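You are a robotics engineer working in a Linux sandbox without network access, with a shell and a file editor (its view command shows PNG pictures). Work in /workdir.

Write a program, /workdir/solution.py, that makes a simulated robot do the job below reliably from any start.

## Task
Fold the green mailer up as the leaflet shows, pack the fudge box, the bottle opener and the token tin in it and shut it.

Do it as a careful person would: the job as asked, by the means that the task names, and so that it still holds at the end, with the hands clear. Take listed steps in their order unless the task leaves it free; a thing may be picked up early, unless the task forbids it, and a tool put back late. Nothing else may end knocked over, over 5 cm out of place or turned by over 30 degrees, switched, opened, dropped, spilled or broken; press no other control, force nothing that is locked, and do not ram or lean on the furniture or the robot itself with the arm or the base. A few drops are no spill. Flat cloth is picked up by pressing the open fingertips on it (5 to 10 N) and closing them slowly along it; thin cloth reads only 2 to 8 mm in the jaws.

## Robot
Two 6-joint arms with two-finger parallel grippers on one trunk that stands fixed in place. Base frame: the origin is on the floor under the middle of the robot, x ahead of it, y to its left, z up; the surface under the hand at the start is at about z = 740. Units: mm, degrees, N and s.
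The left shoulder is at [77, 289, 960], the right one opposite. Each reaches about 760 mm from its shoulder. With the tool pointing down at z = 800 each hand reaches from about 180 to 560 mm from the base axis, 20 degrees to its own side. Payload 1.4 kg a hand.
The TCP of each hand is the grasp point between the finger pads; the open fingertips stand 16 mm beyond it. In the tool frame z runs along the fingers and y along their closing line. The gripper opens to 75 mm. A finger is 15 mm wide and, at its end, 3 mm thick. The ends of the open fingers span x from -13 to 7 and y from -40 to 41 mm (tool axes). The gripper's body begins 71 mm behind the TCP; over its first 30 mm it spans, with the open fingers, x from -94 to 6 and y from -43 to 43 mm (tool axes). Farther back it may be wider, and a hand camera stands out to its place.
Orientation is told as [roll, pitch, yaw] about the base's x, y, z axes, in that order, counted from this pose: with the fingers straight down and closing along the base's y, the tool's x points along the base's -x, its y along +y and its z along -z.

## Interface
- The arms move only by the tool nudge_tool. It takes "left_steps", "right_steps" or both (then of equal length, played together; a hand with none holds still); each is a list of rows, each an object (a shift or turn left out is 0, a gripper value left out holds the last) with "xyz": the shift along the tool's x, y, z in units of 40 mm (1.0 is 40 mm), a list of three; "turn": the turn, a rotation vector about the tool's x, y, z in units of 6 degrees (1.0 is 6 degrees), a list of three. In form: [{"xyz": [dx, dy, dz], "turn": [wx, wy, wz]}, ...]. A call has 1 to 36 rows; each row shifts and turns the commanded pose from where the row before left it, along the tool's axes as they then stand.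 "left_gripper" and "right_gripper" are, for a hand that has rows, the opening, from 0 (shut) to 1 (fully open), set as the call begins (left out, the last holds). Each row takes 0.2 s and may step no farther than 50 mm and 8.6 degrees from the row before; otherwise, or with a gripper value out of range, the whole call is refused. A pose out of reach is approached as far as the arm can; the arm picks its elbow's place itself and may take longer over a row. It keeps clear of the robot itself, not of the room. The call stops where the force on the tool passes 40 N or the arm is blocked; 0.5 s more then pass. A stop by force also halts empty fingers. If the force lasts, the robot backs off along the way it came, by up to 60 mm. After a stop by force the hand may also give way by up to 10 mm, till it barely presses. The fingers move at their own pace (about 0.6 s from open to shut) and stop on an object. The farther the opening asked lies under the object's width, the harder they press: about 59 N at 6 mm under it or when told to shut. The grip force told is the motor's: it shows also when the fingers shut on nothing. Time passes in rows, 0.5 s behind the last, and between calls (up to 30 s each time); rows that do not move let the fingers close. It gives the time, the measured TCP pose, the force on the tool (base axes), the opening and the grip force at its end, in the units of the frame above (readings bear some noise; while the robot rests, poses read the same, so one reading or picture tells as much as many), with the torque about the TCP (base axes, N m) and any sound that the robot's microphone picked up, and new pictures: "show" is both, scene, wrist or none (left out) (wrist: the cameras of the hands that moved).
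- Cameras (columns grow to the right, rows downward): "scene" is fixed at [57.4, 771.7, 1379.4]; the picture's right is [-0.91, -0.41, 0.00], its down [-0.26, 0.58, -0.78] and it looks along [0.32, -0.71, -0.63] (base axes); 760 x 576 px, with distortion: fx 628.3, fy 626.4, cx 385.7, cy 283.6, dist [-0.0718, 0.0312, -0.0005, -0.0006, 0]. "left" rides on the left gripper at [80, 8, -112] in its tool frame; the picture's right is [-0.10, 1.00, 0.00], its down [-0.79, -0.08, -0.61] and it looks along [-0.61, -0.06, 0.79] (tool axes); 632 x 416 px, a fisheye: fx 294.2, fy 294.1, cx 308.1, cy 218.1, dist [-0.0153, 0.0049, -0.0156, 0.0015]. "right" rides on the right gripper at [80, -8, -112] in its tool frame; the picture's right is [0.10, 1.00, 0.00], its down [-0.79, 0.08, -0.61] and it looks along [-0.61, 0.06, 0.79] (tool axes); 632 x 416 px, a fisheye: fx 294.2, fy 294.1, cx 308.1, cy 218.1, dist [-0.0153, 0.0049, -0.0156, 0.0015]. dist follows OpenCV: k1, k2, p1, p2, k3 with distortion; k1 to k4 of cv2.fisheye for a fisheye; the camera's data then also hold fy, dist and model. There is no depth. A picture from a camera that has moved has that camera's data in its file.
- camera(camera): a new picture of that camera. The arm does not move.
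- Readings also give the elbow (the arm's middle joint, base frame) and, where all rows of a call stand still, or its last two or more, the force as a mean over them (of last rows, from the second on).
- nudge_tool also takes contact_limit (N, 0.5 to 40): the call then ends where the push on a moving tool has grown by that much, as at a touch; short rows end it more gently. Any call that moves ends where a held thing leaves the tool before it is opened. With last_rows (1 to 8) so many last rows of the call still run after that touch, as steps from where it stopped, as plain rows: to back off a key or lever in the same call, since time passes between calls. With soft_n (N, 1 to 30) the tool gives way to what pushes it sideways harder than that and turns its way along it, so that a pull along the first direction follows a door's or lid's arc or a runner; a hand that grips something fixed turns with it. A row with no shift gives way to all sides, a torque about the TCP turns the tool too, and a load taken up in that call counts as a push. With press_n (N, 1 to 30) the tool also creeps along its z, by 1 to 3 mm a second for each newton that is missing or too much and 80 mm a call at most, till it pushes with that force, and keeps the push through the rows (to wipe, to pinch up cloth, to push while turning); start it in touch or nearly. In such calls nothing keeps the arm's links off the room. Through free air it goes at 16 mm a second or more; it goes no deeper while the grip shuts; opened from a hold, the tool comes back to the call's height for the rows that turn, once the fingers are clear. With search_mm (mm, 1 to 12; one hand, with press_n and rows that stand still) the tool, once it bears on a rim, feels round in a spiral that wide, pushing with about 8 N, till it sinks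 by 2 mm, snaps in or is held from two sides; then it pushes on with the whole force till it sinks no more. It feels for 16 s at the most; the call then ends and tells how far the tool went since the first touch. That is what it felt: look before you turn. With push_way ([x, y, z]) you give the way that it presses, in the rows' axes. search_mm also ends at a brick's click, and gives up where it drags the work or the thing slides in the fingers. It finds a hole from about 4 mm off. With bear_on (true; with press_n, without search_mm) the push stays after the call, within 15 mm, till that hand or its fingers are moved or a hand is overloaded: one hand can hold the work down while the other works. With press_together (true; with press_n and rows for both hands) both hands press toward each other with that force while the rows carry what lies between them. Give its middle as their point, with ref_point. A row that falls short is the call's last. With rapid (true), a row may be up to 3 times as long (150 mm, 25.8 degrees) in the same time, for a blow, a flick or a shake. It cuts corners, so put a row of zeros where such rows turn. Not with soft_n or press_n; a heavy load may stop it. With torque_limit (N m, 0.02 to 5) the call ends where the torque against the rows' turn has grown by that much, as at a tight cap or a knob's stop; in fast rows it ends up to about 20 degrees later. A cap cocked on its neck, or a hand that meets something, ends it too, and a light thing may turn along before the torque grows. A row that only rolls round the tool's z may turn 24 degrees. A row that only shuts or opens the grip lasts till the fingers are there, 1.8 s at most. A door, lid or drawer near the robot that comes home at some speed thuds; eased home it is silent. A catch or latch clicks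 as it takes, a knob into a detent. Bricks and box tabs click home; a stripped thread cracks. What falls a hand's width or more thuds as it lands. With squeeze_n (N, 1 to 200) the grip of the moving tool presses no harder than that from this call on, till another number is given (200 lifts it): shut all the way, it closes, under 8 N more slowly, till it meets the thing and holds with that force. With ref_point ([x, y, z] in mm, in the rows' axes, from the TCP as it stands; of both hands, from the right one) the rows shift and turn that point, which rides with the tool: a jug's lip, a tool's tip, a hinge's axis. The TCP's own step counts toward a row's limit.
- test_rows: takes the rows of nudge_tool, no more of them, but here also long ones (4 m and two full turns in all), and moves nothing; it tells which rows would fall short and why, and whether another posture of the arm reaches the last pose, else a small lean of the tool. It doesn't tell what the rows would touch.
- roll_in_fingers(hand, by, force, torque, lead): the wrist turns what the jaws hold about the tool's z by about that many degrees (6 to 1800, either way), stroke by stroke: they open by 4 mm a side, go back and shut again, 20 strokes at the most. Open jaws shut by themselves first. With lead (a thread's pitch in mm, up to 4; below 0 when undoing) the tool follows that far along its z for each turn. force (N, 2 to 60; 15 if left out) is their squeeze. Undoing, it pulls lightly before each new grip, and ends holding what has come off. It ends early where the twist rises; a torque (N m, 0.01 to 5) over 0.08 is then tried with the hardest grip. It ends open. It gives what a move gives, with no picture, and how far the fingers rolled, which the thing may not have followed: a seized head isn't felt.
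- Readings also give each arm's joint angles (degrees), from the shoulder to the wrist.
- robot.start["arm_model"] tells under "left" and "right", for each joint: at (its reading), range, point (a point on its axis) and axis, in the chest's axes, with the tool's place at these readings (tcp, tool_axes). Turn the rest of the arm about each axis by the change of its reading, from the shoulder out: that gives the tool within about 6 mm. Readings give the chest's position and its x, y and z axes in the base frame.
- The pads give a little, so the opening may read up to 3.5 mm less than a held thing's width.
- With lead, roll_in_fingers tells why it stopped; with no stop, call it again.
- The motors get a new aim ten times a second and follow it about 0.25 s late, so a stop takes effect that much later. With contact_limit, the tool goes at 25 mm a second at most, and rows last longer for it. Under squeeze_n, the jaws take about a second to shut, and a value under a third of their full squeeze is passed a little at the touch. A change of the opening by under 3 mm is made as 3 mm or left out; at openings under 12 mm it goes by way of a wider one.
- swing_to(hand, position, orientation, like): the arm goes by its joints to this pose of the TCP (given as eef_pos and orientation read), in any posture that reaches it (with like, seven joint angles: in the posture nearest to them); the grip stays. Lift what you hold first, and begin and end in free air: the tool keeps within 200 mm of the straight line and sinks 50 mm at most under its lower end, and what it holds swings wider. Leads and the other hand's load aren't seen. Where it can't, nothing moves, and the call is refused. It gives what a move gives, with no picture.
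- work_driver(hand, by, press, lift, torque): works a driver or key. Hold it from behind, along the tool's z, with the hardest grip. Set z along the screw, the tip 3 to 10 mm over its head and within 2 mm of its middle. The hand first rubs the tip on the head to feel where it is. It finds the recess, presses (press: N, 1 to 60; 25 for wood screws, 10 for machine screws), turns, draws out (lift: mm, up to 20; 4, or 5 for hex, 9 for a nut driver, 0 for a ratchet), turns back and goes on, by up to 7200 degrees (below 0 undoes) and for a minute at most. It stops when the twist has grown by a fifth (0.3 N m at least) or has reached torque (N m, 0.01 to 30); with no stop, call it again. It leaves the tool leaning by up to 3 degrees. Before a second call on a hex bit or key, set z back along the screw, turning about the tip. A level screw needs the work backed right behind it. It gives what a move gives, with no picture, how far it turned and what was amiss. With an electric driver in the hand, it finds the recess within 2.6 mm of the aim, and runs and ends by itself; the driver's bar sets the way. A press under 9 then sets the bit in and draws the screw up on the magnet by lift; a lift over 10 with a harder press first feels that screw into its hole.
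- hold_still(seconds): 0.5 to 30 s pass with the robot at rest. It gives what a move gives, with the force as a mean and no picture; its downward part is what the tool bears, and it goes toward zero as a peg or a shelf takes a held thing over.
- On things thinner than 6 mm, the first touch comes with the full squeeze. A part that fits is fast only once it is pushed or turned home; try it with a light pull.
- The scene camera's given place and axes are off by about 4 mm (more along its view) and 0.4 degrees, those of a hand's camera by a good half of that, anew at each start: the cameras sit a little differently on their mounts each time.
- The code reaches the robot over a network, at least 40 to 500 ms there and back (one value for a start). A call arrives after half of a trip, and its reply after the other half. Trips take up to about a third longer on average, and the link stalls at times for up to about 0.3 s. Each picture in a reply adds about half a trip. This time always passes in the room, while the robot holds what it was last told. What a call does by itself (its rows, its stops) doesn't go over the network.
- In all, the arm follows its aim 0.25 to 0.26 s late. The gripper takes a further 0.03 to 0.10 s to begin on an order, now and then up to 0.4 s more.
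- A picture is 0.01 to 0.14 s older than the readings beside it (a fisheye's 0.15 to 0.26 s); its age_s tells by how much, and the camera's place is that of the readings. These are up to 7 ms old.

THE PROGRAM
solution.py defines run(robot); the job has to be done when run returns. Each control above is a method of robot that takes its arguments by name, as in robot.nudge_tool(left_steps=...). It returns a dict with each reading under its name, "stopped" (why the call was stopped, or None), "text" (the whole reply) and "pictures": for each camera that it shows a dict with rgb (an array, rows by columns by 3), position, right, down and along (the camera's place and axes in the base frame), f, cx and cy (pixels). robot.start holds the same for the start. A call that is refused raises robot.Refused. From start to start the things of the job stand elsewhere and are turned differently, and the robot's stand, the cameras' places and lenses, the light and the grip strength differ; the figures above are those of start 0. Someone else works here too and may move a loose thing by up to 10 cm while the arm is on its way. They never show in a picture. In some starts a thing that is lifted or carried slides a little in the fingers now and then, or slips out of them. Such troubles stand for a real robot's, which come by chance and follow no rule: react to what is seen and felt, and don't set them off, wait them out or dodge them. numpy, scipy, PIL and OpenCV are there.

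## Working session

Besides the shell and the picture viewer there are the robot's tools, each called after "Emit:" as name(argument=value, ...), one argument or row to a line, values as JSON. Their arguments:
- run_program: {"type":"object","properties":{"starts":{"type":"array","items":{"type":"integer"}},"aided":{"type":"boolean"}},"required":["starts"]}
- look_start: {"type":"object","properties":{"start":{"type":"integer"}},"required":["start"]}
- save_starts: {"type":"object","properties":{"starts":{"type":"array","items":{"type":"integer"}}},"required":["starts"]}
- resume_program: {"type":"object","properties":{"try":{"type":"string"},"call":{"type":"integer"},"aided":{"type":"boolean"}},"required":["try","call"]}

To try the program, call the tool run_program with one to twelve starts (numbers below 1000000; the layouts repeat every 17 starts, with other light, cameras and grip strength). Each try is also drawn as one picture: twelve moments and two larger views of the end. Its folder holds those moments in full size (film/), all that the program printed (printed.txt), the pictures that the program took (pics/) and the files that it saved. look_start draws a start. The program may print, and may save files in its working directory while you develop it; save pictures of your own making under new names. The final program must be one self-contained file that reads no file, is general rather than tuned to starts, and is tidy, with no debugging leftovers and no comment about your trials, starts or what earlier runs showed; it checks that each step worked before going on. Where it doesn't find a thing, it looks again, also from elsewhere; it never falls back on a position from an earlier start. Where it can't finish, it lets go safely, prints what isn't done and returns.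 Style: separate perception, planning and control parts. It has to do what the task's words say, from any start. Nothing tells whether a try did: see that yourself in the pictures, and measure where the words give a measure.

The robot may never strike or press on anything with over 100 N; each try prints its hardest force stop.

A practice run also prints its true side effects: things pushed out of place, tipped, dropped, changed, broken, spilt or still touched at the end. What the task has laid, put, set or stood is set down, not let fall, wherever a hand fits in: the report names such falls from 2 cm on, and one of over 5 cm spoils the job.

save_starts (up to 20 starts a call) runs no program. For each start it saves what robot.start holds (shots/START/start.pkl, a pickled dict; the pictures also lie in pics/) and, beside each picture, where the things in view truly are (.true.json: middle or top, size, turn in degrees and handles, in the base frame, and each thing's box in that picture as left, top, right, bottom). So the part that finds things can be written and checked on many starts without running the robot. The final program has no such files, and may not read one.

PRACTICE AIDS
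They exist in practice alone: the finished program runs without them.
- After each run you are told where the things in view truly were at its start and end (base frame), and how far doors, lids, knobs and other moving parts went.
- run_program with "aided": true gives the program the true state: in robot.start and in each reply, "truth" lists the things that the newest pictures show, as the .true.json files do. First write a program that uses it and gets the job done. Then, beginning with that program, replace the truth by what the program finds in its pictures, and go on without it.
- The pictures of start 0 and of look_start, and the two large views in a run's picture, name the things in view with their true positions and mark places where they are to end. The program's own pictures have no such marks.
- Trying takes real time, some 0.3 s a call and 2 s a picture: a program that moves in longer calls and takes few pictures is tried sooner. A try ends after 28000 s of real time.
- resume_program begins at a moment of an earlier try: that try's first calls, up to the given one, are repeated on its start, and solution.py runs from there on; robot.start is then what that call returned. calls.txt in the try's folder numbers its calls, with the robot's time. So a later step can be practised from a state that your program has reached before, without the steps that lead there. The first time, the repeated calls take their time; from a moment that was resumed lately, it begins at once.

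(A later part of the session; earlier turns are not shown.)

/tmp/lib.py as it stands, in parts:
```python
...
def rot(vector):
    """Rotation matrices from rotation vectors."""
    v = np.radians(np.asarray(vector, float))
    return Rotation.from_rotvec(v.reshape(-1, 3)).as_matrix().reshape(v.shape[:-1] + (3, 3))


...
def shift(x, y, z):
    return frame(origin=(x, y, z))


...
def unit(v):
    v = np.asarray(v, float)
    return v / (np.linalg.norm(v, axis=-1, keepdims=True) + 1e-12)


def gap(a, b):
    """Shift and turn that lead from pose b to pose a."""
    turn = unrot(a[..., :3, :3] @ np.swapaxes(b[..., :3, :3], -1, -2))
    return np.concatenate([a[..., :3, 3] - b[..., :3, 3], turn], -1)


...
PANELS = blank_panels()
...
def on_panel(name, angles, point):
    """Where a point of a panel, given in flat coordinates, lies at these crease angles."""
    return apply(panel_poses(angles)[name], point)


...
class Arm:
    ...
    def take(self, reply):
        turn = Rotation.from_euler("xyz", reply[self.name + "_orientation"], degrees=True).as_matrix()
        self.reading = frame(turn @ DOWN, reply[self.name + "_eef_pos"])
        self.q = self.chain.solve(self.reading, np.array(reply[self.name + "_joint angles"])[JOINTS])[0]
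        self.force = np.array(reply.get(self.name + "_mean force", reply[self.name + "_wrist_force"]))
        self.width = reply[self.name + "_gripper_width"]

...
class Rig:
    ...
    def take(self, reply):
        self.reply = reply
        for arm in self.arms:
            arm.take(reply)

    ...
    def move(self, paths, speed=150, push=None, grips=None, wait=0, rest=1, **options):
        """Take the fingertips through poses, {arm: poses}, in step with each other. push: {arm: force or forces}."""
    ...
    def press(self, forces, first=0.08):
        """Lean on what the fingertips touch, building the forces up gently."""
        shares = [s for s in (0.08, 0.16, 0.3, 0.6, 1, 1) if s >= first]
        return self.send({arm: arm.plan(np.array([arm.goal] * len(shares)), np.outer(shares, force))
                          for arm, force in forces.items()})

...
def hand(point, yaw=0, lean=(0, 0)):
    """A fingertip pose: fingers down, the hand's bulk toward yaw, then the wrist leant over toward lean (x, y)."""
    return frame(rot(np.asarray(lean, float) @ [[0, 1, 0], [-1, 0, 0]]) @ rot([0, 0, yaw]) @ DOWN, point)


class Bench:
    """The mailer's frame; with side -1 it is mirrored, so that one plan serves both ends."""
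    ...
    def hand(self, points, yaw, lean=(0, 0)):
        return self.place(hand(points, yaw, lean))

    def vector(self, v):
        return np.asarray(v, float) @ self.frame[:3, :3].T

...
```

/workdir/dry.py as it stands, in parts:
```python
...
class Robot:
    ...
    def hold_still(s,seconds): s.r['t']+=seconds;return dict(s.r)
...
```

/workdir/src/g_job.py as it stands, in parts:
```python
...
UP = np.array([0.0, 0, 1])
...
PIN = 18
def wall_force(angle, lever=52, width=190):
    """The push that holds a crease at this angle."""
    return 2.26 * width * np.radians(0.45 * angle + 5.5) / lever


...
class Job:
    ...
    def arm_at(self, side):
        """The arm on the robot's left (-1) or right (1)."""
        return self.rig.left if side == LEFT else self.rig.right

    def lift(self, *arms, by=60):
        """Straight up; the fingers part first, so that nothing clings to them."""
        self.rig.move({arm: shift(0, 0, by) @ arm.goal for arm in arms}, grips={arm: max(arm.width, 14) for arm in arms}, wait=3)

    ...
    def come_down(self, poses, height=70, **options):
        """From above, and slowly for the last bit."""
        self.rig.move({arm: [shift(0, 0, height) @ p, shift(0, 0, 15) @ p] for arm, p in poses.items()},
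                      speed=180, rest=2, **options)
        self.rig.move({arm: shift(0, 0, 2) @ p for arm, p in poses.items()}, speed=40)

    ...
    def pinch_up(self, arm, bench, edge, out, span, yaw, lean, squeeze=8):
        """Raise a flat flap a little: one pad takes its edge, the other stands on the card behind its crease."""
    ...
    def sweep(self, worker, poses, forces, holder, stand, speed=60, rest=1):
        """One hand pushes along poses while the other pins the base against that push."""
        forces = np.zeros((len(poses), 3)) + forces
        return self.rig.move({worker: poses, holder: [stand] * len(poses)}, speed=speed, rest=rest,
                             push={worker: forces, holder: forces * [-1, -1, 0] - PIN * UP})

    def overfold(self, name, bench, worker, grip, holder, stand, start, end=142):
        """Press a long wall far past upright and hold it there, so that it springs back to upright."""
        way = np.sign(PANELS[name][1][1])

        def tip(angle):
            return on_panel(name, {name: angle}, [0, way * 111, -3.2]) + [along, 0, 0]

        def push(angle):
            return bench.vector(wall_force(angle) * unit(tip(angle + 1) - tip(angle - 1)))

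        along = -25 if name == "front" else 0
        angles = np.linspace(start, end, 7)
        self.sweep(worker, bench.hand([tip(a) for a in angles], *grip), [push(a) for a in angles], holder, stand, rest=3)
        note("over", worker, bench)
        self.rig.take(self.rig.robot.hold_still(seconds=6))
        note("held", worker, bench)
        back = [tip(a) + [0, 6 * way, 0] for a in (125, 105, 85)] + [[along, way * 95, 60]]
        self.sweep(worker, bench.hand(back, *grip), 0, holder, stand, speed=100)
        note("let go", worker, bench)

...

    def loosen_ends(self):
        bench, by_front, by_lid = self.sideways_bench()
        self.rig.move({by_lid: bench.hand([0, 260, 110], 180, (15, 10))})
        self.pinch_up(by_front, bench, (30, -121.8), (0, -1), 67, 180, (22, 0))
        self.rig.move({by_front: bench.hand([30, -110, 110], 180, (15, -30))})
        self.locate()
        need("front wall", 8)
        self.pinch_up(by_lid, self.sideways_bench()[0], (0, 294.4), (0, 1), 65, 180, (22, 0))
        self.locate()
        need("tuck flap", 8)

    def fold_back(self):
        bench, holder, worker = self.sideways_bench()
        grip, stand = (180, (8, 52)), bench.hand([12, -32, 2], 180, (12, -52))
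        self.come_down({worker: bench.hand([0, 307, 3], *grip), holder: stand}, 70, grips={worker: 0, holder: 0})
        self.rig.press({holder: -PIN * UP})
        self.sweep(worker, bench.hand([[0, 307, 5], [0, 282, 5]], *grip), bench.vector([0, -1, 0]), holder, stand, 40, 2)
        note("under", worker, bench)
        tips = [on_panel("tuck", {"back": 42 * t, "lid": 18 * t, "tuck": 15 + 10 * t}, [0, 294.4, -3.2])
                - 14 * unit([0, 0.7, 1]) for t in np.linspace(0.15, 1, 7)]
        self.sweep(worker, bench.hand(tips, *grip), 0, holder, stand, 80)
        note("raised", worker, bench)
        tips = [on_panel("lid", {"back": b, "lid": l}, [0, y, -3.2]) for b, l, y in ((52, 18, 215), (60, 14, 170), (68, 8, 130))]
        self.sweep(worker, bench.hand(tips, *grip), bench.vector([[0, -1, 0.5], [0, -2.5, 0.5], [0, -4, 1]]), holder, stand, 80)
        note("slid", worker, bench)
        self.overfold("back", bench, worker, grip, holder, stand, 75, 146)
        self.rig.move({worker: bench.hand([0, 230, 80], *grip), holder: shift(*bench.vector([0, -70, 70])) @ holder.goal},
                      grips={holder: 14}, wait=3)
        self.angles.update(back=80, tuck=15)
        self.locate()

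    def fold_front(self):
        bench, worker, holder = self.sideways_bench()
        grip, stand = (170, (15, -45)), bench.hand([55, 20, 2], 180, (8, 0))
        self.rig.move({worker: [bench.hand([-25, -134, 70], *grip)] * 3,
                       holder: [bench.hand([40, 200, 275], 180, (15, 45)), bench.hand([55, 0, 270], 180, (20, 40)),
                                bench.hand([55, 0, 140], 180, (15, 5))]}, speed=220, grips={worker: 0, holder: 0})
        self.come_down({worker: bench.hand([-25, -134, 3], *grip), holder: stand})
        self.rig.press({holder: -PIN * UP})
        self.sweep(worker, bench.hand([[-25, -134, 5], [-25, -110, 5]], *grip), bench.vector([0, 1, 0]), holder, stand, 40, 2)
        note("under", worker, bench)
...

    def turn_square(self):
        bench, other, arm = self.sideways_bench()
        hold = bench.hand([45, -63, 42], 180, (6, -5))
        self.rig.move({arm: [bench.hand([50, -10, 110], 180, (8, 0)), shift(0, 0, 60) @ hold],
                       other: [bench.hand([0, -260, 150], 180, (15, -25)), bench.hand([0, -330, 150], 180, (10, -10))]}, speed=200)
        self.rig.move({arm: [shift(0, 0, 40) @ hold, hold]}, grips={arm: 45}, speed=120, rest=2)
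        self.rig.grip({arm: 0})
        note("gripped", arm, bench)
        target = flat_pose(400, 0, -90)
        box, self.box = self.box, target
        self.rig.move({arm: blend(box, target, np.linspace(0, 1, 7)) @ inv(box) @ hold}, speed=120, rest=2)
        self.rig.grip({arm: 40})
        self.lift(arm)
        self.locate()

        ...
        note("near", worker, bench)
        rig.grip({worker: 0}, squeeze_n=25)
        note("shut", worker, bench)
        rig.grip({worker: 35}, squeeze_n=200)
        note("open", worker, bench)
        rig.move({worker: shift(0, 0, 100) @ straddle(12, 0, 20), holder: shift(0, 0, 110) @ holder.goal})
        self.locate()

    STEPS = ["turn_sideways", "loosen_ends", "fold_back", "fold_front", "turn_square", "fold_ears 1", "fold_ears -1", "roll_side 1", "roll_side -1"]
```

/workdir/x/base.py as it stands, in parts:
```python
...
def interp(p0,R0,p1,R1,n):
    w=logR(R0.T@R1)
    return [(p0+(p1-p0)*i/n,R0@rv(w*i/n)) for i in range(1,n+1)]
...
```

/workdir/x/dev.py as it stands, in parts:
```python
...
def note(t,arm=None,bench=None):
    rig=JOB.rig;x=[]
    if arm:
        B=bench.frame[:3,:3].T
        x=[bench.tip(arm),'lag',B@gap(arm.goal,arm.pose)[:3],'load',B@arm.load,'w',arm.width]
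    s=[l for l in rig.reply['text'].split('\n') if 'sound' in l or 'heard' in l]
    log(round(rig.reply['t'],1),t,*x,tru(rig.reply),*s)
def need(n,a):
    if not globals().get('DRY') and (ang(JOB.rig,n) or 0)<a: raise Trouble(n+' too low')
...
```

View /workdir/pics/a.png

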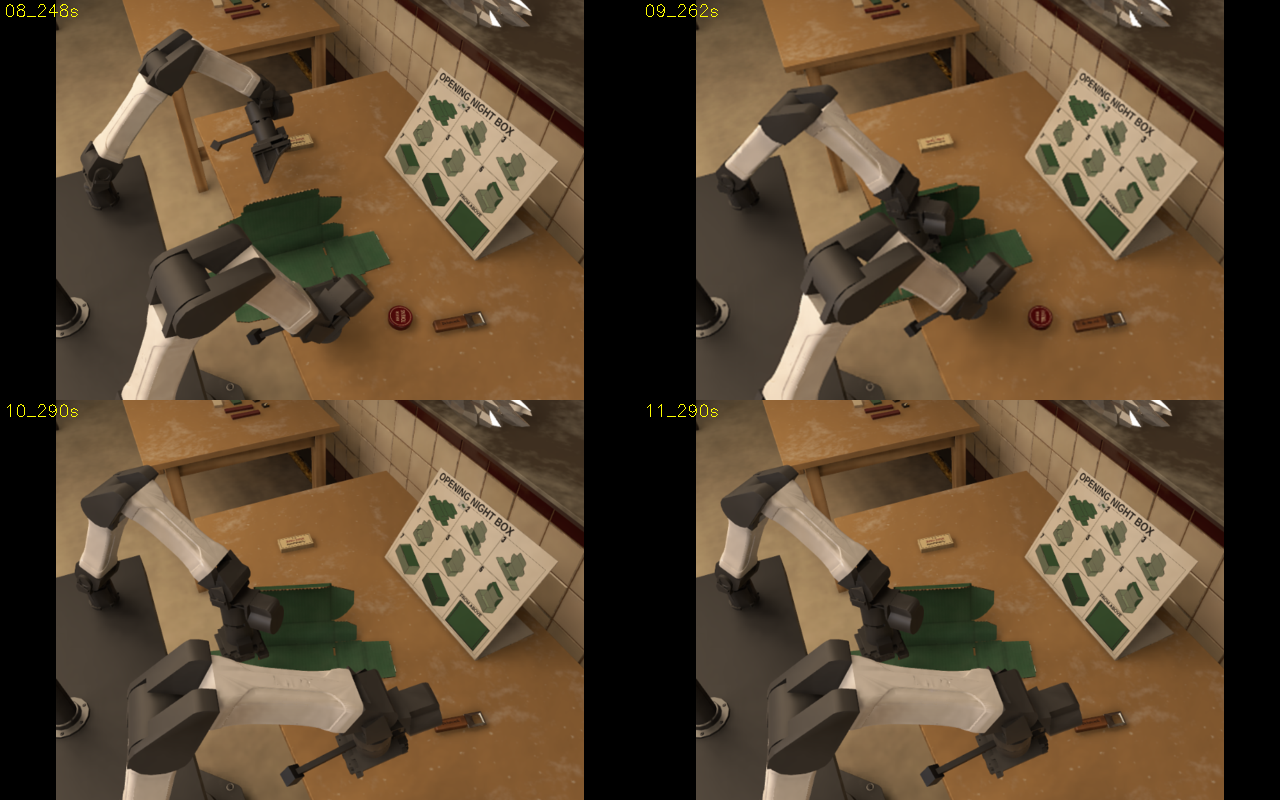

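```bash
cd /workdir; grep -n "def fold_front" -A22 runs/020_start16/solution.py | cut -c1-170; ./lg 020 | tail -22 | cut -c1-200
```

```text
718:    def fold_front(self):
719-        bench, worker, holder = self.sideways_bench()
720-        self.rig.move({holder: bench.hand([40, 150, 110], 180, (15, 25))})
721-        self.pinch_up(worker, bench, (30, -50), (0, -1), 180, (22, 0))
722-        self.locate()
723-        bench, worker, holder = self.sideways_bench()
724-        grip, stand = (170, (15, -45)), bench.hand([20, 30, 2], 180, (15, 25))
725-        self.come_down({worker: bench.hand([30, -134, 3], *grip), holder: stand}, grips={worker: 0, holder: 0})
726-        self.rig.press({holder: -25 * UP})
727-        self.sweep(worker, bench.hand([[30, -134, 5], [30, -112, 5]], *grip), bench.vector([0, 1, 0]), holder, stand, 40, 2)
728-        note("under", worker, bench)
729-        angles = np.array([25, 35, 45, 55, 65])
730-        tips = [on_panel("front", {"front": a}, [30, -122, -3.2]) - 11 * unit([0, -0.5, 1]) for a in angles]
731-        normals = np.column_stack([0 * angles, np.sin(np.radians(angles)), np.cos(np.radians(angles))])
732-        self.sweep(worker, bench.hand(tips, *grip), bench.vector(wall_force(angles, 62)[:, None] * normals), holder, stand)
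733-        note("raised", worker, bench)
734-        self.overfold("front", bench, worker, grip, holder, stand, 72)
735-        self.lift(worker, holder, by=90)
736-        self.locate()
737-
738-    def fold_back(self):
739-        bench, holder, worker = self.sideways_bench()
740-        self.pinch_up(worker, bench, (0, 227.5), (0, 1), 180, (22, 0))
173.9 located | 
185 under [30.4 -119.1 5.3] lag [-0.4 7.1 -0.3] load [-4.7 11.1 -8.1] w 0 | R wing=_
187.2 raised [30.8 -87.3 47.8] lag [-0.8 2.5 -1.1] load [-2.7 8.6 -1.8] w 0 | front=62.8
189.8 over [41.1 -19.8 36.1] lag [-11.1 -1 0.7] load [-3.4 11.4 -11] w 0 | L front ear=-16.3 R front ear=-16.3 front=142.7
196.7 held [40.8 -18.3 34.8] lag [-10.8 -2.5 2] load [-2.9 9.6 -9.4] w 0 | L front ear=-23.2 R front ear=-23.2 front=144.8
198.5 let go [26.3 -96.3 59.4] lag [3.7 1.3 0.6] load [1.1 -0.5 -0.1] w 0 | L front ear=-8.7 R front ear=-8.7 front=85
200.9 located | 
== fold_back 200.9 | 
216.2 shut [2.9 264.2 -1.6] lag [-2.9 0.9 2.9] load [1.4 1.2 -18] w 72.6 | R wing=0.3 L top=_
219.7 tilted [0.1 234.6 8.3] lag [-0.1 23.1 14.6] load [3.3 0.2 -13.4] w 22.8 | L wing=0.5 M=[415 0 742 -6 0]
223.4 pinched [-0.6 282 81.8] lag [0.6 0.7 1.1] load [0.3 0.4 -0.5] w 74.9 | 
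223.4 located | L top=0.4
234.8 under [-2.3 293.2 2.6] lag [2.3 -9.2 2.4] load [0 -4.9 -2.3] w 0 | L wing=_
238.8 raised [0.1 163.1 187.6] lag [-0.2 -1.5 1.5] load [-0.2 -0.7 0.2] w 0 | R wing=_
241.7 slid [3 78.2 75.7] lag [-3 10 -8.7] load [-0.1 -0.8 0.6] w 0 | L wing=0.5
244.6 over [12.2 14.7 19.6] lag [-12.2 6.1 17.2] load [0.1 -0.8 -1.1] w 0 | L wing=_
251.5 held [12.4 14.3 19.2] lag [-12.4 6.5 17.7] load [0.1 -0.5 -1] w 0 | M=[416 2 741 -6 0]
253.5 let go [-0.4 96.8 56.9] lag [0.4 -1.8 3.1] load [2.2 1 0.3] w 0 | L wing=0.5 R wing=0.3
256 located | 
== turn_square 256 | 
275.5 located | M=[406 4 742 -58 0] R front ear=-9.8 R top=0.5 front=74.3 L outer=_ L wing=_ R wing=_
== end 275.5 | 
```

```bash
cd /workdir
python3 - <<'E'
p='src/g_job.py';s=open(p).read()
i=s.index('    def overfold(');j=s.index('    def turn_square(')
new='''    def push_wall(self, name, angles, bench, worker, grip, holder, stand, along=0, rest=3):
        """Push a long wall through these angles, near its top."""
        def tip(angle):
            return on_panel(name, {name: angle}, [along, np.sign(PANELS[name][1][1]) * 111, -3.2])

        forces = [wall_force(a) * unit(tip(a + 1) - tip(a - 1)) if a > before else np.zeros(3)
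                  for a, before in zip(angles, [2 * angles[0] - angles[1], *angles])]
        self.sweep(worker, bench.hand([tip(a) for a in angles], *grip), bench.vector(forces), holder, stand, 70, rest)
        note("pushed", worker, bench)

    def dwell(self):
        """A crease that is held for some seconds springs back less."""
        self.rig.take(self.rig.robot.hold_still(seconds=5))
        note("held")

    def sideways_bench(self):
        """With +x toward the robot; also the arms by the front wall and by the lid."""
        near = -np.sign(self.box[0, 0])
        return Bench(self.box, near), self.arm_at(-near), self.arm_at(near)

    def loosen_front(self):
        bench, by_front, by_lid = self.sideways_bench()
        self.rig.move({by_lid: bench.hand([20, 200, 110], 180, (15, 25))})
        self.pinch_up(by_front, bench, (30, -121.8), (0, -1), 67, 180, (22, 0))
        self.locate()
        need("front wall", 8)

    def fold_front(self):
        bench, worker, holder = self.sideways_bench()
        grip, stand = (170, (15, -45)), bench.hand([25, 32, 2], 180, (15, 28))
        self.come_down({worker: bench.hand([30, -134, 3], *grip), holder: stand}, grips={worker: 0, holder: 0})
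        self.rig.press({holder: -PIN * UP})
        self.sweep(worker, bench.hand([[30, -134, 5], [30, -110, 5]], *grip), bench.vector([0, 1, 0]), holder, stand, 40, 2)
        note("under", worker, bench)
        angles = np.array([25, 35, 45, 55, 65])
        tips = [on_panel("front", {"front": a}, [30, -122, -3.2]) - 11 * unit([0, -0.5, 1]) for a in angles]
        normals = np.column_stack([0 * angles, np.sin(np.radians(angles)), np.cos(np.radians(angles))])
        self.sweep(worker, bench.hand(tips, *grip), bench.vector(wall_force(angles, 62)[:, None] * normals), holder, stand)
        note("raised", worker, bench)
        self.push_wall("front", np.linspace(72, 140, 7), bench, worker, grip, holder, stand, 30)
        self.dwell()
        self.push_wall("front", [125, 100, 75, 55], bench, worker, grip, holder, stand, 30, 0)
        self.lift(worker, holder, by=90)
        self.locate()

    def loosen_tuck(self):
        bench, by_front, by_lid = self.sideways_bench()
        self.rig.move({by_front: bench.hand([20, -110, 150], 180, (15, -25)), by_lid: bench.hand([0, 250, 90], 180, (22, 0))})
        self.pinch_up(by_lid, bench, (0, 294.4), (0, 1), 65, 180, (22, 0))
        self.locate()
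        need("tuck flap", 8)

    def fold_back(self):
        bench, holder, worker = self.sideways_bench()
        grip, stand = (180, (8, 52)), bench.hand([10, -12, 2], 180, (12, -17))
        self.come_down({worker: bench.hand([0, 307, 3], *grip), holder: stand}, 90, grips={worker: 0, holder: 0})
        self.rig.press({holder: -PIN * UP})
        self.sweep(worker, bench.hand([[0, 307, 5], [0, 282, 5]], *grip), bench.vector([0, -1, 0]), holder, stand, 40, 2)
        note("under", worker, bench)
        tips = [on_panel("tuck", {"back": 42 * t, "lid": 18 * t, "tuck": 15 + 10 * t}, [0, 294.4, -3.2])
                - 14 * unit([0, 0.7, 1]) for t in np.linspace(0.15, 1, 7)]
        self.sweep(worker, bench.hand(tips, *grip), 0, holder, stand, 80)
        note("raised", worker, bench)
        tips = [on_panel("lid", {"back": b, "lid": l}, [0, y, -3.2]) for b, l, y in ((50, 16, 215), (56, 10, 170), (62, 2, 130))]
        self.sweep(worker, bench.hand(tips, *grip), bench.vector([[0, -1, 0.5], [0, -2, 0.5], [0, -3, 1]]), holder, stand, 80)
        note("slid", worker, bench)
        self.push_wall("back", [70, 85, 100], bench, worker, grip, holder, stand)
        self.push_wall("back", [80, 55], bench, worker, grip, holder, stand, rest=0)
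        self.lift(holder, by=90)
        note("lifted")
        stand = bench.hand([0, -68, 0], 180, (12, -55))
        self.rig.move({holder: bench.hand([0, -90, 95], 180, (12, -45))}, grips={holder: 0}, rest=0)
        self.come_down({holder: stand}, 30)
        self.rig.press({holder: -PIN * UP})
        note("stop", holder, bench)
        self.push_wall("back", np.linspace(65, 148, 8), bench, worker, grip, holder, stand)
        self.dwell()
        self.push_wall("back", [125, 100, 75, 55], bench, worker, grip, holder, stand, rest=0)
        self.rig.move({worker: bench.hand([0, 230, 80], *grip), holder: shift(*bench.vector([0, -70, 70])) @ holder.goal},
                      grips={holder: 14}, wait=3)
        self.angles.update(front=85, back=83, lid=12, tuck=21)
        self.locate()

'''
s=s[:i]+new+s[j:]
s=s.replace('''        self.rig.move({arm: [bench.hand([50, -10, 110], 180, (8, 0)), shift(0, 0, 60) @ hold],
                       other: [bench.hand([0, -260, 150], 180, (15, -25)), bench.hand([0, -330, 150], 180, (10, -10))]}, speed=200)''','''        self.rig.move({arm: [bench.hand([40, 200, 275], 180, (15, 45)), bench.hand([55, -50, 270], 180, (20, 35)),
                             bench.hand([50, -63, 170], 180, (12, 0)), shift(0, 0, 60) @ hold],
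                       other: [bench.hand([0, -330, 150], 180, (10, -10))] * 4}, speed=220)''')
s=s.replace('"loosen_ends", "fold_back", "fold_front",','"loosen_front", "fold_front", "loosen_tuck", "fold_back",')
open(p,'w').write(s)
E
./mk 20:fold_front loosen_front turn_square
```

```text
resume 020_start16 call 69 t 146.2 146.2 fold_front.pkl
dry ok 62 calls 126 s
fold_back self.push_wall("back", np.linspace(65, 148, 8), bench, worker, grip, h: table 7 right bodyA
fold_back self.push_wall("back", [125, 100, 75, 55], bench, worker, grip, holder: table 7 right bodyA
fold_back self.rig.move({worker: bench.hand([0, 230, 80], *grip), holder: shift(: table 7 right bodyA
```

Emit:
resume_program(
  try="020_start16",
  call=69,
  aided=true,
)

```text
start 16: the program ran to its end; ended at 304 s after 72 calls; force stops 0; side effects: none; picture: runs/027_start16/film.png
truly, at the start (base frame, mm): green mailer middle [448.0, 8.0, 741.0], turned -94.0 degrees; fudge box middle [599.0, 433.0, 748.0], turned 173.0 degrees; green mailer inside top [452.0, 7.0, 743.0], turned -94.0 degrees; bottle opener middle [699.0, -274.0, 748.0], turned -14.0 degrees; token tin middle [587.0, -212.0, 748.0], turned 62.0 degrees; green mailer left front ear middle [367.0, 134.0, 741.0], turned to -0.0 degrees (shut 90.0, open 0.0); green mailer front wall middle [358.0, 13.0, 741.0], turned to -0.0 degrees (shut 90.0, open 0.0); green mailer left outer wall middle [456.0, 137.0, 741.0], turned to -0.0 degrees (shut 90.0, open 0.0); green mailer left wall top middle [459.0, 172.0, 741.0], turned to 0.0 degrees (shut 90.0, open 0.0); green mailer right front ear middle [351.0, -108.0, 741.0], turned to -0.0 degrees (shut 90.0, open 0.0); green mailer left inner wall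 middle [461.0, 206.0, 741.0], turned to 0.0 degrees (shut 90.0, open 0.0); green mailer left back ear middle [545.0, 123.0, 741.0], turned to 0.0 degrees (shut 90.0, open 0.0); green mailer right outer wall middle [440.0, -122.0, 741.0], turned to -0.0 degrees (shut 90.0, open 0.0); green mailer back wall middle [538.0, 2.0, 741.0], turned to -0.0 degrees (shut 90.0, open 0.0); green mailer right wall top middle [437.0, -157.0, 741.0], turned to 0.0 degrees (shut 90.0, open 0.0); green mailer right inner wall middle [435.0, -191.0, 741.0], turned to 0.0 degrees (shut 90.0, open 0.0)
truly, at the end (base frame, mm): green mailer middle [395.0, -1.0, 741.0], turned -90.0 degrees; fudge box middle [599.0, 433.0, 748.0], turned 173.0 degrees; green mailer inside top [399.0, -1.0, 743.0], turned -90.0 degrees; bottle opener middle [699.0, -274.0, 748.0], turned -14.0 degrees; token tin middle [587.0, -212.0, 748.0], turned 62.0 degrees; green mailer front wall middle [333.0, -1.0, 773.0], turned to 83.4 degrees (shut 90.0, open 0.0); green mailer left front ear middle [330.0, 120.0, 771.0], turned to -4.7 degrees (shut 90.0, open 0.0); green mailer left outer wall middle [395.0, 129.0, 742.0], turned to 0.0 degrees (shut 90.0, open 0.0); green mailer left wall top middle [395.0, 164.0, 742.0], turned to 0.3 degrees (shut 90.0, open 0.0); green mailer back wall middle [477.0, -1.0, 763.0], turned to 43.4 degrees (shut 90.0, open 0.0); green mailer left back ear middle [476.0, 121.0, 762.0], turned to 0.2 degrees (shut 90.0, open 0.0); green mailer right front ear middle [331.0, -122.0, 771.0], turned to -4.7 degrees (shut 90.0, open 0.0); green mailer left inner wall middle [394.0, 198.0, 742.0], turned to -0.0 degrees (shut 90.0, open 0.0); green mailer lid middle [530.0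, 0.0, 834.0], turned to 15.0 degrees (shut 90.0, open 0.0); green mailer left lid wing middle [530.0, 110.0, 834.0], turned to 0.7 degrees (shut 90.0, open 0.0); green mailer right inner wall middle [396.0, -200.0, 742.0], turned to -0.0 degrees (shut 90.0, open 0.0)
truly, parts that move: green mailer left front ear turns from 90 (shut) to 0 (open) degrees: -0 at the start, -17.6 to -0 on the way, -4.7 at the end; green mailer front wall turns from 90 (shut) to 0 (open) degrees: -0 at the start, -0 to 142.8 on the way, 83.4 at the end; green mailer left outer wall turns from 90 (shut) to 0 (open) degrees: -0 at the start, -0.7 to -0 on the way, 0 at the end; green mailer left wall top turns from 90 (shut) to 0 (open) degrees: 0 at the start, 0 to 0.4 on the way, 0.3 at the end; green mailer right front ear turns from 90 (shut) to 0 (open) degrees: -0 at the start, -17.6 to 0.2 on the way, -4.7 at the end; green mailer left inner wall turns from 90 (shut) to 0 (open) degrees: 0 at the start, 0 to 0 on the way, -0 at the end; green mailer left back ear turns from 90 (shut) to 0 (open) degrees: 0 at the start, 0 to 0.2 on the way, 0.2 at the end; green mailer right outer wall turns from 90 (shut) to 0 (open) degrees: -0 at the start, -0.3 to 0.1 on the way, 0 at the end
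```

```bash
cd /workdir; ./lg | grep -v -E "landed|gathered|shut|again"
```

```text
== loosen_front 146.2 | 
169.8 tilted [31.9 -85.3 19.6] lag [-1.9 -0.8 -2.3] load [-0.8 2.5 -13.9] w 61.1 | front=29
176.7 tilted [31.5 -79.9 24.1] lag [-1.5 -2.5 -0.9] load [-0.2 2.5 -13.1] w 61.1 | front=45.9
180 pinched [29.9 -108.1 81.5] lag [0.1 0.7 1.7] load [0.4 -0.3 0.9] w 74.9 | front=18.6
180 located | 
== fold_front 180 | 
191.3 under [29.5 -113.2 5.2] lag [0.5 3.2 -0.2] load [-2.4 5.8 -3.6] w 0 | 
193.5 raised [29.5 -87.6 44.1] lag [0.5 2.8 2.5] load [-0.7 6.2 -0.4] w 0 | front=60.5
195.9 pushed [39.7 -22.7 35.7] lag [-9.7 0.6 2.5] load [-2.8 10.1 -8.6] w 0 | L front ear=-12.7 R front ear=-12.7 front=141.3
201.8 held | L front ear=-17.6 R front ear=-17.6 front=142.8
203.9 pushed [29.5 -93.3 40.5] lag [0.5 0.8 0.8] load [0.3 -0.9 1.7] w 0 | L front ear=-4.7 R front ear=-4.7 front=83.4
206.8 located | 
== loosen_tuck 206.8 | 
229.6 tilted [-2.7 255.1 15.4] lag [2.7 3.9 1.4] load [4.5 -2.5 -9.3] w 60.1 | tuck flap=30.3
236.9 tilted [-3.2 250.3 19.9] lag [3.2 5.1 2.7] load [3.4 -2.1 -12.1] w 58.7 | tuck flap=50.4
240.2 pinched [1.5 279.8 82.2] lag [-1.5 0.6 0.4] load [-1.1 1.1 -1.8] w 74.9 | tuck flap=21
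240.2 located | 
== fold_back 240.2 | 
251.3 under [3.8 278.1 2.6] lag [-3.8 3.9 2.4] load [-0.4 -0.3 0.4] w 0 | 
255.3 raised [-1.3 170.2 184] lag [1.3 -5.5 4.5] load [-0.1 -1.7 0.8] w 0 | back=43.9 lid=13.3 tuck flap=30.4
258.3 slid [-1 96.2 66.2] lag [1 -0 -4.1] load [-1.7 -5.1 -1] w 0 | back=53 lid=41 tuck flap=22.2
260.6 pushed [0.7 47.3 64] lag [-0.7 7.1 -10.7] load [-0.7 -6.1 -1.7] w 0 | back=100.5 lid=-1.6 tuck flap=16.2
262 pushed [-0.4 92.2 43.1] lag [0.4 0.4 -1.8] load [2.8 1.6 -0.8] w 0 | back=54.4 lid=12.6
264.8 lifted | M=[418 -1 741 -6 0] back=50.9
271.8 stop [-6.7 -71.4 2.8] lag [6.7 3.3 -0.8] load [0.1 3.3 -20.7] w 0 | M=[418 -3 741 -6 0]
274.8 pushed [14.6 16.1 7.6] lag [-14.6 1.2 25.1] load [-0.3 -1.3 -1.3] w 0 | M=[414 -11 766 -5 25] back=48.9 lid=13.8 tuck flap=_
280.6 held | 
283.1 pushed [0.6 92.7 39.1] lag [-0.6 -0.2 2.3] load [1.8 1.7 1] w 0 | M=[417 -7 742 -7 0] back=47.4 tuck flap=16.5
285.9 located | M=[417 3 742 -7 0] back=45.7 lid=15
== turn_square 285.9 | 
295.9 gripped [48.4 -65.6 41.1] lag [-3.4 2.6 0.9] load [-0.3 0.2 -0.5] w 2.6 | front=84.9 tuck flap=_
303.6 located | M=[395 -1 741 -90 0] back=43.4 front=83.4
== end 303.6 | 
```

```bash
cd /workdir
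python3 - <<'E'
p='src/g_job.py';s=open(p).read()
i=s.index('    def loosen_front(');j=s.index('    def turn_square(')
new='''    def loosen_ends(self):
        bench, by_front, by_lid = self.sideways_bench()
        self.rig.move({by_lid: bench.hand([0, 260, 110], 180, (15, 10))})
        self.pinch_up(by_front, bench, (30, -121.8), (0, -1), 67, 180, (22, 0))
        self.rig.move({by_front: bench.hand([30, -110, 110], 180, (15, -30))})
        self.locate()
        need("front wall", 8)
        self.pinch_up(by_lid, self.sideways_bench()[0], (0, 294.4), (0, 1), 65, 180, (22, 0))
        self.locate()
        need("tuck flap", 8)

    def fold_back(self):
        bench, holder, worker = self.sideways_bench()
        grip, stand = (180, (8, 52)), bench.hand([12, -32, 2], 180, (12, -52))
        self.come_down({worker: bench.hand([0, 307, 3], *grip), holder: stand}, 70, grips={worker: 0, holder: 0})
        self.rig.press({holder: -PIN * UP})
        self.sweep(worker, bench.hand([[0, 307, 5], [0, 282, 5]], *grip), bench.vector([0, -1, 0]), holder, stand, 40, 2)
        note("under", worker, bench)
        tips = [on_panel("tuck", {"back": 42 * t, "lid": 18 * t, "tuck": 15 + 10 * t}, [0, 294.4, -3.2])
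                - 14 * unit([0, 0.7, 1]) for t in np.linspace(0.15, 1, 7)]
        self.sweep(worker, bench.hand(tips, *grip), 0, holder, stand, 80)
        note("raised", worker, bench)
        tips = [on_panel("lid", {"back": b, "lid": l}, [0, y, -3.2]) for b, l, y in ((52, 18, 215), (60, 14, 170), (68, 8, 130))]
        self.sweep(worker, bench.hand(tips, *grip), bench.vector([[0, -1, 0.5], [0, -2.5, 0.5], [0, -4, 1]]), holder, stand, 80)
        note("slid", worker, bench)
        self.push_wall("back", np.linspace(75, 147, 7), bench, worker, grip, holder, stand)
        self.dwell()
        self.push_wall("back", [125, 100, 75, 55], bench, worker, grip, holder, stand, rest=0)
        self.rig.move({worker: bench.hand([0, 130, 50], *grip), holder: shift(*bench.vector([0, -100, 70])) @ holder.goal},
                      grips={holder: 14}, wait=3)
        self.angles.update(back=83, lid=12, tuck=21)
        self.locate()

    def fold_front(self):
        bench, worker, stop = self.sideways_bench()
        stand = bench.hand([30, 66, 0], 180, (10, 45))
        angles = np.array([19, 19, 27, 36, 48, 60, 75, 90, 105, 118, 130, 140])
        slopes = np.interp(angles, [19, 35, 60, 90, 110, 140], [0, 8, 20, 28, 33, 52])
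        leans = np.interp(angles, [19, 60, 105, 140], [16, 2, 2, 25])
        tips = np.array([on_panel("front", {"front": a}, [30, -np.interp(a, [90, 118], [121.8, 111]), 0])
                         + rot([l, 0, 0]) @ [0, -np.interp(a, [90, 118], [7, 3]), -np.interp(a, [90, 118], [12, 0])]
                         for a, l in zip(angles, leans)])
        tips[0, 1] -= 14
        poses = bench.hand(tips, 180, np.column_stack([15 + 0 * leans, -leans]))
        forces = (wall_force(angles, np.interp(angles, [90, 118], [63, 52]) * np.sin(np.radians(angles - slopes)))[:, None]
                  * rot(np.outer(-slopes, [1, 0, 0])) @ [0, 1, 0] if False else
                  wall_force(angles, np.interp(angles, [90, 118], [63, 52]) * np.sin(np.radians(angles - slopes)))[:, None]
                  * (rot(np.outer(-slopes, [1, 0, 0])) @ [0, 1, 0]))
        forces[1] /= 2
        self.come_down({worker: poses[0], stop: stand}, 45, grips={worker: 0, stop: 0})
        self.rig.press({stop: -PIN * UP})
        for part in (slice(1, 2), slice(2, 5), slice(5, 8), slice(8, 12)):
            self.sweep(worker, poses[part], bench.vector(forces[part]), stop, stand, 60, 2)
            note("front", worker, bench)
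        self.dwell()
        self.push_wall("front", [125, 100, 75, 55], bench, worker, (180, (15, -25)), stop, stand, 30, 0)
        self.rig.move({worker: bench.hand([30, -130, 110], 180, (15, -20)), stop: shift(*bench.vector([0, 90, 70])) @ stop.goal},
                      grips={stop: 14}, wait=2)
        self.angles.update(front=85)
        self.locate()

'''
new=new.replace('''(wall_force(angles, np.interp(angles, [90, 118], [63, 52]) * np.sin(np.radians(angles - slopes)))[:, None]
                  * rot(np.outer(-slopes, [1, 0, 0])) @ [0, 1, 0] if False else
                  wall_force''','''(wall_force''')
s=s[:i]+new+s[j:]
s=s.replace('"loosen_front", "fold_front", "loosen_tuck", "fold_back",','"loosen_ends", "fold_back", "fold_front",')
open(p,'w').write(s)
E
./mk 26 fold_front turn_square
```

```text
resume 026_start16 call 116 t 247.2 247.2 fold_front.pkl
dry ok 15 calls 38 s
fold_front self.come_down({worker: poses[0], stop: stand}, 45, grips={worker: 0, : lid -7 left fing
fold_front self.come_down({worker: poses[0], stop: stand}, 45, grips={worker: 0, : lid -3 left fing
fold_front self.rig.press({stop: -PIN * UP}): lid 0 left fing
fold_front self.sweep(worker, poses[part], bench.vector(forces[part]), stop, stan: lid 1 left fing
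fold_front self.push_wall("front", [125, 100, 75, 55], bench, worker, (180, (15, : lid 1 left fing
fold_front self.rig.move({worker: bench.hand([30, -130, 110], 180, (15, -20)), st: lid 1 left fing
```

```bash
cd /workdir; python3 - <<'E'
p='src/g_job.py';s=open(p).read()
s=s.replace('''        """From above, and slowly for the last bit."""
        self.rig.move({arm: [shift(0, 0, height) @ p, shift(0, 0, 15) @ p] for arm, p in poses.items()},
                      speed=180, rest=2, **options)''','''        """From above along the fingers, and slowly for the last bit."""
        self.rig.move({arm: [shift(*p[:3, 2] * z / p[2, 2]) @ p for z in (height, 15)] for arm, p in poses.items()},
                      speed=180, rest=2, **options)''')
open(p,'w').write(s)
E
./mk 26 fold_front turn_square
```

```text
resume 026_start16 call 116 t 247.2 247.2 fold_front.pkl
dry ok 15 calls 38 s
fold_front self.come_down({worker: poses[0], stop: stand}, 45, grips={worker: 0, : lid 0 left fing
fold_front self.rig.press({stop: -PIN * UP}): lid 0 left fing
fold_front self.sweep(worker, poses[part], bench.vector(forces[part]), stop, stan: lid 1 left fing
fold_front self.push_wall("front", [125, 100, 75, 55], bench, worker, (180, (15, : lid 1 left fing
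fold_front self.rig.move({worker: bench.hand([30, -130, 110], 180, (15, -20)), st: lid 1 left fing
```

Emit:
resume_program(
  try="026_start16",
  call=116,
  aided=true,
)

```text
start 16: the program ran to its end; ended at 291 s after 18 calls; force stops 0; side effects: none; picture: runs/028_start16/film.png
truly, at the start (base frame, mm): green mailer middle [448.0, 8.0, 741.0], turned -94.0 degrees; fudge box middle [599.0, 433.0, 748.0], turned 173.0 degrees; green mailer inside top [452.0, 7.0, 743.0], turned -94.0 degrees; bottle opener middle [699.0, -274.0, 748.0], turned -14.0 degrees; token tin middle [587.0, -212.0, 748.0], turned 62.0 degrees; green mailer left front ear middle [367.0, 134.0, 741.0], turned to -0.0 degrees (shut 90.0, open 0.0); green mailer front wall middle [358.0, 13.0, 741.0], turned to -0.0 degrees (shut 90.0, open 0.0); green mailer left outer wall middle [456.0, 137.0, 741.0], turned to -0.0 degrees (shut 90.0, open 0.0); green mailer left wall top middle [459.0, 172.0, 741.0], turned to 0.0 degrees (shut 90.0, open 0.0); green mailer right front ear middle [351.0, -108.0, 741.0], turned to -0.0 degrees (shut 90.0, open 0.0); green mailer left inner wall middle [461.0, 206.0, 741.0], turned to 0.0 degrees (shut 90.0, open 0.0); green mailer left back ear middle [545.0, 123.0, 741.0], turned to 0.0 degrees (shut 90.0, open 0.0); green mailer right outer wall middle [440.0, -122.0, 741.0], turned to -0.0 degrees (shut 90.0, open 0.0); green mailer back wall middle [538.0, 2.0, 741.0], turned to -0.0 degrees (shut 90.0, open 0.0); green mailer right wall top middle [437.0, -157.0, 741.0], turned to 0.0 degrees (shut 90.0, open 0.0); green mailer right inner wall middle [435.0, -191.0, 741.0], turned to 0.0 degrees (shut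 90.0, open 0.0)
truly, at the end (base frame, mm): green mailer middle [427.0, -5.0, 741.0], turned -8.0 degrees; fudge box middle [599.0, 433.0, 748.0], turned 173.0 degrees; green mailer inside top [428.0, -1.0, 743.0], turned -8.0 degrees; bottle opener middle [699.0, -274.0, 748.0], turned -14.0 degrees; token tin middle [587.0, -212.0, 748.0], turned 62.0 degrees; green mailer left lid wing middle [327.0, 84.0, 861.0], turned to 0.7 degrees (shut 90.0, open 0.0); green mailer left back ear middle [316.0, 77.0, 771.0], turned to -0.7 degrees (shut 90.0, open 0.0); green mailer lid middle [437.0, 69.0, 860.0], turned to 12.3 degrees (shut 90.0, open 0.0); green mailer left outer wall middle [298.0, 12.0, 741.0], turned to -0.5 degrees (shut 90.0, open 0.0); green mailer tuck flap middle [436.0, 61.0, 944.0], turned to 21.5 degrees (shut 90.0, open 0.0); green mailer back wall middle [436.0, 61.0, 772.0], turned to 76.6 degrees (shut 90.0, open 0.0); green mailer left wall top middle [264.0, 17.0, 741.0], turned to 0.3 degrees (shut 90.0, open 0.0); green mailer left front ear middle [297.0, -66.0, 765.0], turned to 0.0 degrees (shut 90.0, open 0.0); green mailer left inner wall middle [230.0, 22.0, 741.0], turned to -0.0 degrees (shut 90.0, open 0.0); green mailer front wall middle [417.0, -83.0, 766.0], turned to 51.1 degrees (shut 90.0, open 0.0); green mailer right lid wing middle [546.0, 55.0, 861.0], turned to 0.3 degrees (shut 90.0, open 0.0)
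truly, parts that move: green mailer left front ear turns from 90 (shut) to 0 (open) degrees: -0 at the start, -0 to -0 on the way, 0 at the end; green mailer front wall turns from 90 (shut) to 0 (open) degrees: -0 at the start, -0 to 90.3 on the way, 51.1 at the end; green mailer left outer wall turns from 90 (shut) to 0 (open) degrees: -0 at the start, -0.5 to -0 on the way, -0.5 at the end; green mailer left wall top turns from 90 (shut) to 0 (open) degrees: 0 at the start, 0 to 0.4 on the way, 0.3 at the end; green mailer right front ear turns from 90 (shut) to 0 (open) degrees: -0 at the start, -0 to 0.2 on the way, 0.2 at the end; green mailer left inner wall turns from 90 (shut) to 0 (open) degrees: 0 at the start, 0 to 0 on the way, -0 at the end; green mailer left back ear turns from 90 (shut) to 0 (open) degrees: 0 at the start, -13.9 to 0.2 on the way, -0.7 at the end; green mailer right outer wall turns from 90 (shut) to 0 (open) degrees: -0 at the start, -0 to 0.1 on the way, 0.1 at the end
```

```bash
cd /workdir; ./lg | grep -v -E "landed|gathered|shut|again"
```

```text
== fold_front 247.2 | 
255.2 front [29.4 -115.7 10.3] lag [0.6 -6.6 -3.3] load [0.3 0.9 0.6] w 0 | M=[421 7 741 -6 0] back=82.5 front=20.4 lid=12.3
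257.3 front [39.8 -106.1 34.7] lag [-9.8 -1.5 -0.3] load [-2.8 6.2 -5.2] w 0 | M=[418 9 746 -10 4] front=31.9
259.4 front [44.8 -79.2 49.3] lag [-14.8 12.3 2.5] load [-3.8 8.5 -6] w 0 | M=[415 8 742 -12 0] front=69
262.7 front [52.2 -52.4 9.6] lag [-22.2 29.7 24.9] load [-4.8 11.8 -6] w 0 | front=90.3
268.5 held | 
270.7 pushed [29.6 -92.7 40.9] lag [0.4 0.2 0.4] load [0.7 -1.1 2.1] w 0 | M=[429 6 741 -9 0] back=77.5 front=52.9
273.2 located | M=[427 -5 741 -8 0] tuck flap=21.5
== turn_square 273.2 | 
282.5 gripped [46 -66.3 45.2] lag [-1 3.3 -3.2] load [-0.5 -0 -1.8] w 0 | front=51.1 tuck flap=_
290 located | tuck flap=21.5
== end 290 | 
```

```bash
cd /workdir; python3 - <<'E'
p='src/g_job.py';s=open(p).read()
i=s.index('    def fold_front(');j=s.index('    def turn_square(')
new='''    def fold_front(self):
        bench, worker, stop = self.sideways_bench()
        stand = bench.hand([30, 65, 0], 180, (10, 45))
        # wall angle, lean of the hand, the fingertips' y and z, force along y and z
        way = np.array([[19, 16, -136, 8, 0, 0], [19, 16, -120, 8, 3, 0], [27, 13, -117, 15, 5, 0],
                        [36, 10, -113, 22, 5, 0], [48, 6, -106, 31, 5, 0], [60, 3, -96, 38, 5, -0.5],
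                        [75, 0, -82, 44, 5.5, -1], [90, 0, -66, 47, 6, -1.5], [105, 0, -49, 48, 7, -2],
                        [118, 10, -35, 47, 7.5, -3], [130, 20, -27, 42, 7.5, -5], [141, 28, -20, 35, 7.5, -7]])
        poses = bench.hand(np.column_stack([30 + 0 * way[:, 0], way[:, 2:4]]), 180, np.column_stack([15 + 0 * way[:, 0], -way[:, 1]]))
        forces = bench.vector(np.column_stack([0 * way[:, 0], way[:, 4:]]))
        self.come_down({worker: poses[0], stop: stand}, 45, grips={worker: 0, stop: 0})
        self.rig.press({stop: -PIN * UP})
        self.drive(worker, poses[1:], forces[1:], stop, stand, bench)
        self.dwell()
        self.push_wall("front", [125, 100, 75, 55], bench, worker, (180, (15, -25)), stop, stand, 30, 0)
        self.rig.move({worker: bench.hand([30, -130, 110], 180, (15, -20)), stop: shift(*bench.vector([0, 90, 70])) @ stop.goal}, wait=2)
        self.angles.update(front=85)
        self.locate()

'''
s=s[:i]+new+s[j:]
s=s.replace('''    def push_wall(''','''    def drive(self, worker, poses, forces, holder, stand, bench, stride=2):
        """Sweep in short stretches, and push harder or softer by how far the hand lags after each."""
        extra = 0
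        for first in range(0, len(poses), stride):
            part = slice(first, first + stride)
            ways = unit(forces[part])
            self.sweep(worker, poses[part], forces[part] + extra * ways, holder, stand, 70)
            note(f"drive {extra:.1f}", worker, bench)
            extra = np.clip(extra + 0.2 * gap(worker.goal, worker.pose)[:3] @ ways[-1], -2, 6)

    def push_wall(''')
open(p,'w').write(s)
E
./mk 26 fold_front turn_square | grep -v "left fing"
```

```text
resume 026_start16 call 116 t 247.2 247.2 fold_front.pkl
dry ok 17 calls 39 s
```

Emit:
resume_program(
  try="026_start16",
  call=116,
  aided=true,
)

```text
start 16: the program ran to its end; ended at 291 s after 20 calls; force stops 0; side effects: none; picture: runs/029_start16/film.png
truly, at the start (base frame, mm): green mailer middle [448.0, 8.0, 741.0], turned -94.0 degrees; fudge box middle [599.0, 433.0, 748.0], turned 173.0 degrees; green mailer inside top [452.0, 7.0, 743.0], turned -94.0 degrees; bottle opener middle [699.0, -274.0, 748.0], turned -14.0 degrees; token tin middle [587.0, -212.0, 748.0], turned 62.0 degrees; green mailer left front ear middle [367.0, 134.0, 741.0], turned to -0.0 degrees (shut 90.0, open 0.0); green mailer front wall middle [358.0, 13.0, 741.0], turned to -0.0 degrees (shut 90.0, open 0.0); green mailer left outer wall middle [456.0, 137.0, 741.0], turned to -0.0 degrees (shut 90.0, open 0.0); green mailer left wall top middle [459.0, 172.0, 741.0], turned to 0.0 degrees (shut 90.0, open 0.0); green mailer right front ear middle [351.0, -108.0, 741.0], turned to -0.0 degrees (shut 90.0, open 0.0); green mailer left inner wall middle [461.0, 206.0, 741.0], turned to 0.0 degrees (shut 90.0, open 0.0); green mailer left back ear middle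 [545.0, 123.0, 741.0], turned to 0.0 degrees (shut 90.0, open 0.0); green mailer right outer wall middle [440.0, -122.0, 741.0], turned to -0.0 degrees (shut 90.0, open 0.0); green mailer back wall middle [538.0, 2.0, 741.0], turned to -0.0 degrees (shut 90.0, open 0.0); green mailer right wall top middle [437.0, -157.0, 741.0], turned to 0.0 degrees (shut 90.0, open 0.0); green mailer right inner wall middle [435.0, -191.0, 741.0], turned to 0.0 degrees (shut 90.0, open 0.0)
truly, at the end (base frame, mm): green mailer middle [394.0, 3.0, 741.0], turned -89.0 degrees; fudge box middle [599.0, 433.0, 748.0], turned 173.0 degrees; green mailer inside top [398.0, 3.0, 743.0], turned -89.0 degrees; bottle opener middle [699.0, -274.0, 748.0], turned -14.0 degrees; token tin middle [587.0, -212.0, 748.0], turned 62.0 degrees; green mailer front wall middle [331.0, 2.0, 772.0], turned to 82.2 degrees (shut 90.0, open 0.0); green mailer left front ear middle [329.0, 124.0, 771.0], turned to -0.8 degrees (shut 90.0, open 0.0); green mailer lid middle [462.0, 4.0, 861.0], turned to 12.8 degrees (shut 90.0, open 0.0); green mailer left lid wing middle [460.0, 114.0, 862.0], turned to 0.7 degrees (shut 90.0, open 0.0); green mailer tuck flap middle [447.0, 4.0, 943.0], turned to 22.5 degrees (shut 90.0, open 0.0); green mailer back wall middle [459.0, 4.0, 773.0], turned to 79.8 degrees (shut 90.0, open 0.0); green mailer left outer wall middle [392.0, 133.0, 742.0], turned to 0.0 degrees (shut 90.0, open 0.0); green mailer left back ear middle [457.0, 125.0, 771.0], turned to -0.7 degrees (shut 90.0, open 0.0); green mailer left wall top middle [392.0, 168.0, 742.0], turned to 0.3 degrees (shut 90.0, open 0.0); green mailer right front ear middle [332.0, -119.0, 771.0], turned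 to -0.8 degrees (shut 90.0, open 0.0); green mailer right lid wing middle [463.0, -107.0, 862.0], turned to 0.3 degrees (shut 90.0, open 0.0)
truly, parts that move: green mailer left front ear turns from 90 (shut) to 0 (open) degrees: -0 at the start, -8.2 to -0 on the way, -0.8 at the end; green mailer front wall turns from 90 (shut) to 0 (open) degrees: -0 at the start, -0 to 140.3 on the way, 82.2 at the end; green mailer left outer wall turns from 90 (shut) to 0 (open) degrees: -0 at the start, -1.6 to -0 on the way, 0 at the end; green mailer left wall top turns from 90 (shut) to 0 (open) degrees: 0 at the start, 0 to 0.4 on the way, 0.3 at the end; green mailer right front ear turns from 90 (shut) to 0 (open) degrees: -0 at the start, -8.2 to 0.2 on the way, -0.8 at the end; green mailer left inner wall turns from 90 (shut) to 0 (open) degrees: 0 at the start, 0 to 0 on the way, -0 at the end; green mailer left back ear turns from 90 (shut) to 0 (open) degrees: 0 at the start, -0.7 to 0 on the way, -0.7 at the end; green mailer right outer wall turns from 90 (shut) to 0 (open) degrees: -0 at the start, -0 to -0 on the way, 0 at the end
```

```bash
cd /workdir; ./lg | grep -v -E "landed|gathered|shut|again"
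```

```text
== fold_front 247.2 | 
255.4 drive 0 [34.4 -112.2 16.9] lag [-4.4 -4.8 -1.9] load [-2 5.5 -4.4] w 0 | M=[419 8 742 -8 0] back=82.5 front=25.3 lid=12.3
256.8 drive -1 [36.8 -108.2 33] lag [-6.8 2.2 -2] load [-3 5.9 -5.5] w 0 | M=[418 8 744 -9 3] front=32.2
258.2 drive -0.5 [41.1 -94.8 45.2] lag [-11.1 12.8 -1.2] load [-4.7 9 -7.2] w 0 | M=[416 7 743 -11 1] front=52.3
259.8 drive 2.1 [43 -34.6 53.4] lag [-13 -14.4 -5.4] load [-2.8 7.5 -5.8] w 0 | M=[412 6 743 -15 1] front=113 tuck flap=21.5
262.2 drive -0.4 [43.6 -21.9 39.6] lag [-13.6 -5.1 2.4] load [-3 6.5 -3.1] w 0 | M=[410 5 742 -16 0] back=81 front=132.1 tuck flap=_
263.8 drive -1.5 [43.2 -17.2 36.5] lag [-13.2 -2.8 -1.5] load [-3.9 8.5 -8.3] w 0 | L front ear=-4.2 L outer=-1.6 R front ear=-4.3 front=139.1
269.6 held | L front ear=-8.2 R front ear=-8.2 front=140.3
271.8 pushed [32.9 -94.2 38.5] lag [-2.9 1.7 2.8] load [-0.4 -0.3 2] w 0 | M=[421 7 741 -8 0] front=82.2 L front ear=_ R front ear=_
274.2 located | tuck flap=22.5
== turn_square 274.2 | 
283.1 gripped [45.1 -65.4 43.8] lag [-0.1 2.3 -1.8] load [-0.8 -0.6 -2.6] w 2.6 | front=85.3
290.6 located | M=[394 3 741 -89 0] back=79.8 front=82.2 L outer=_
== end 290.6 | 
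```

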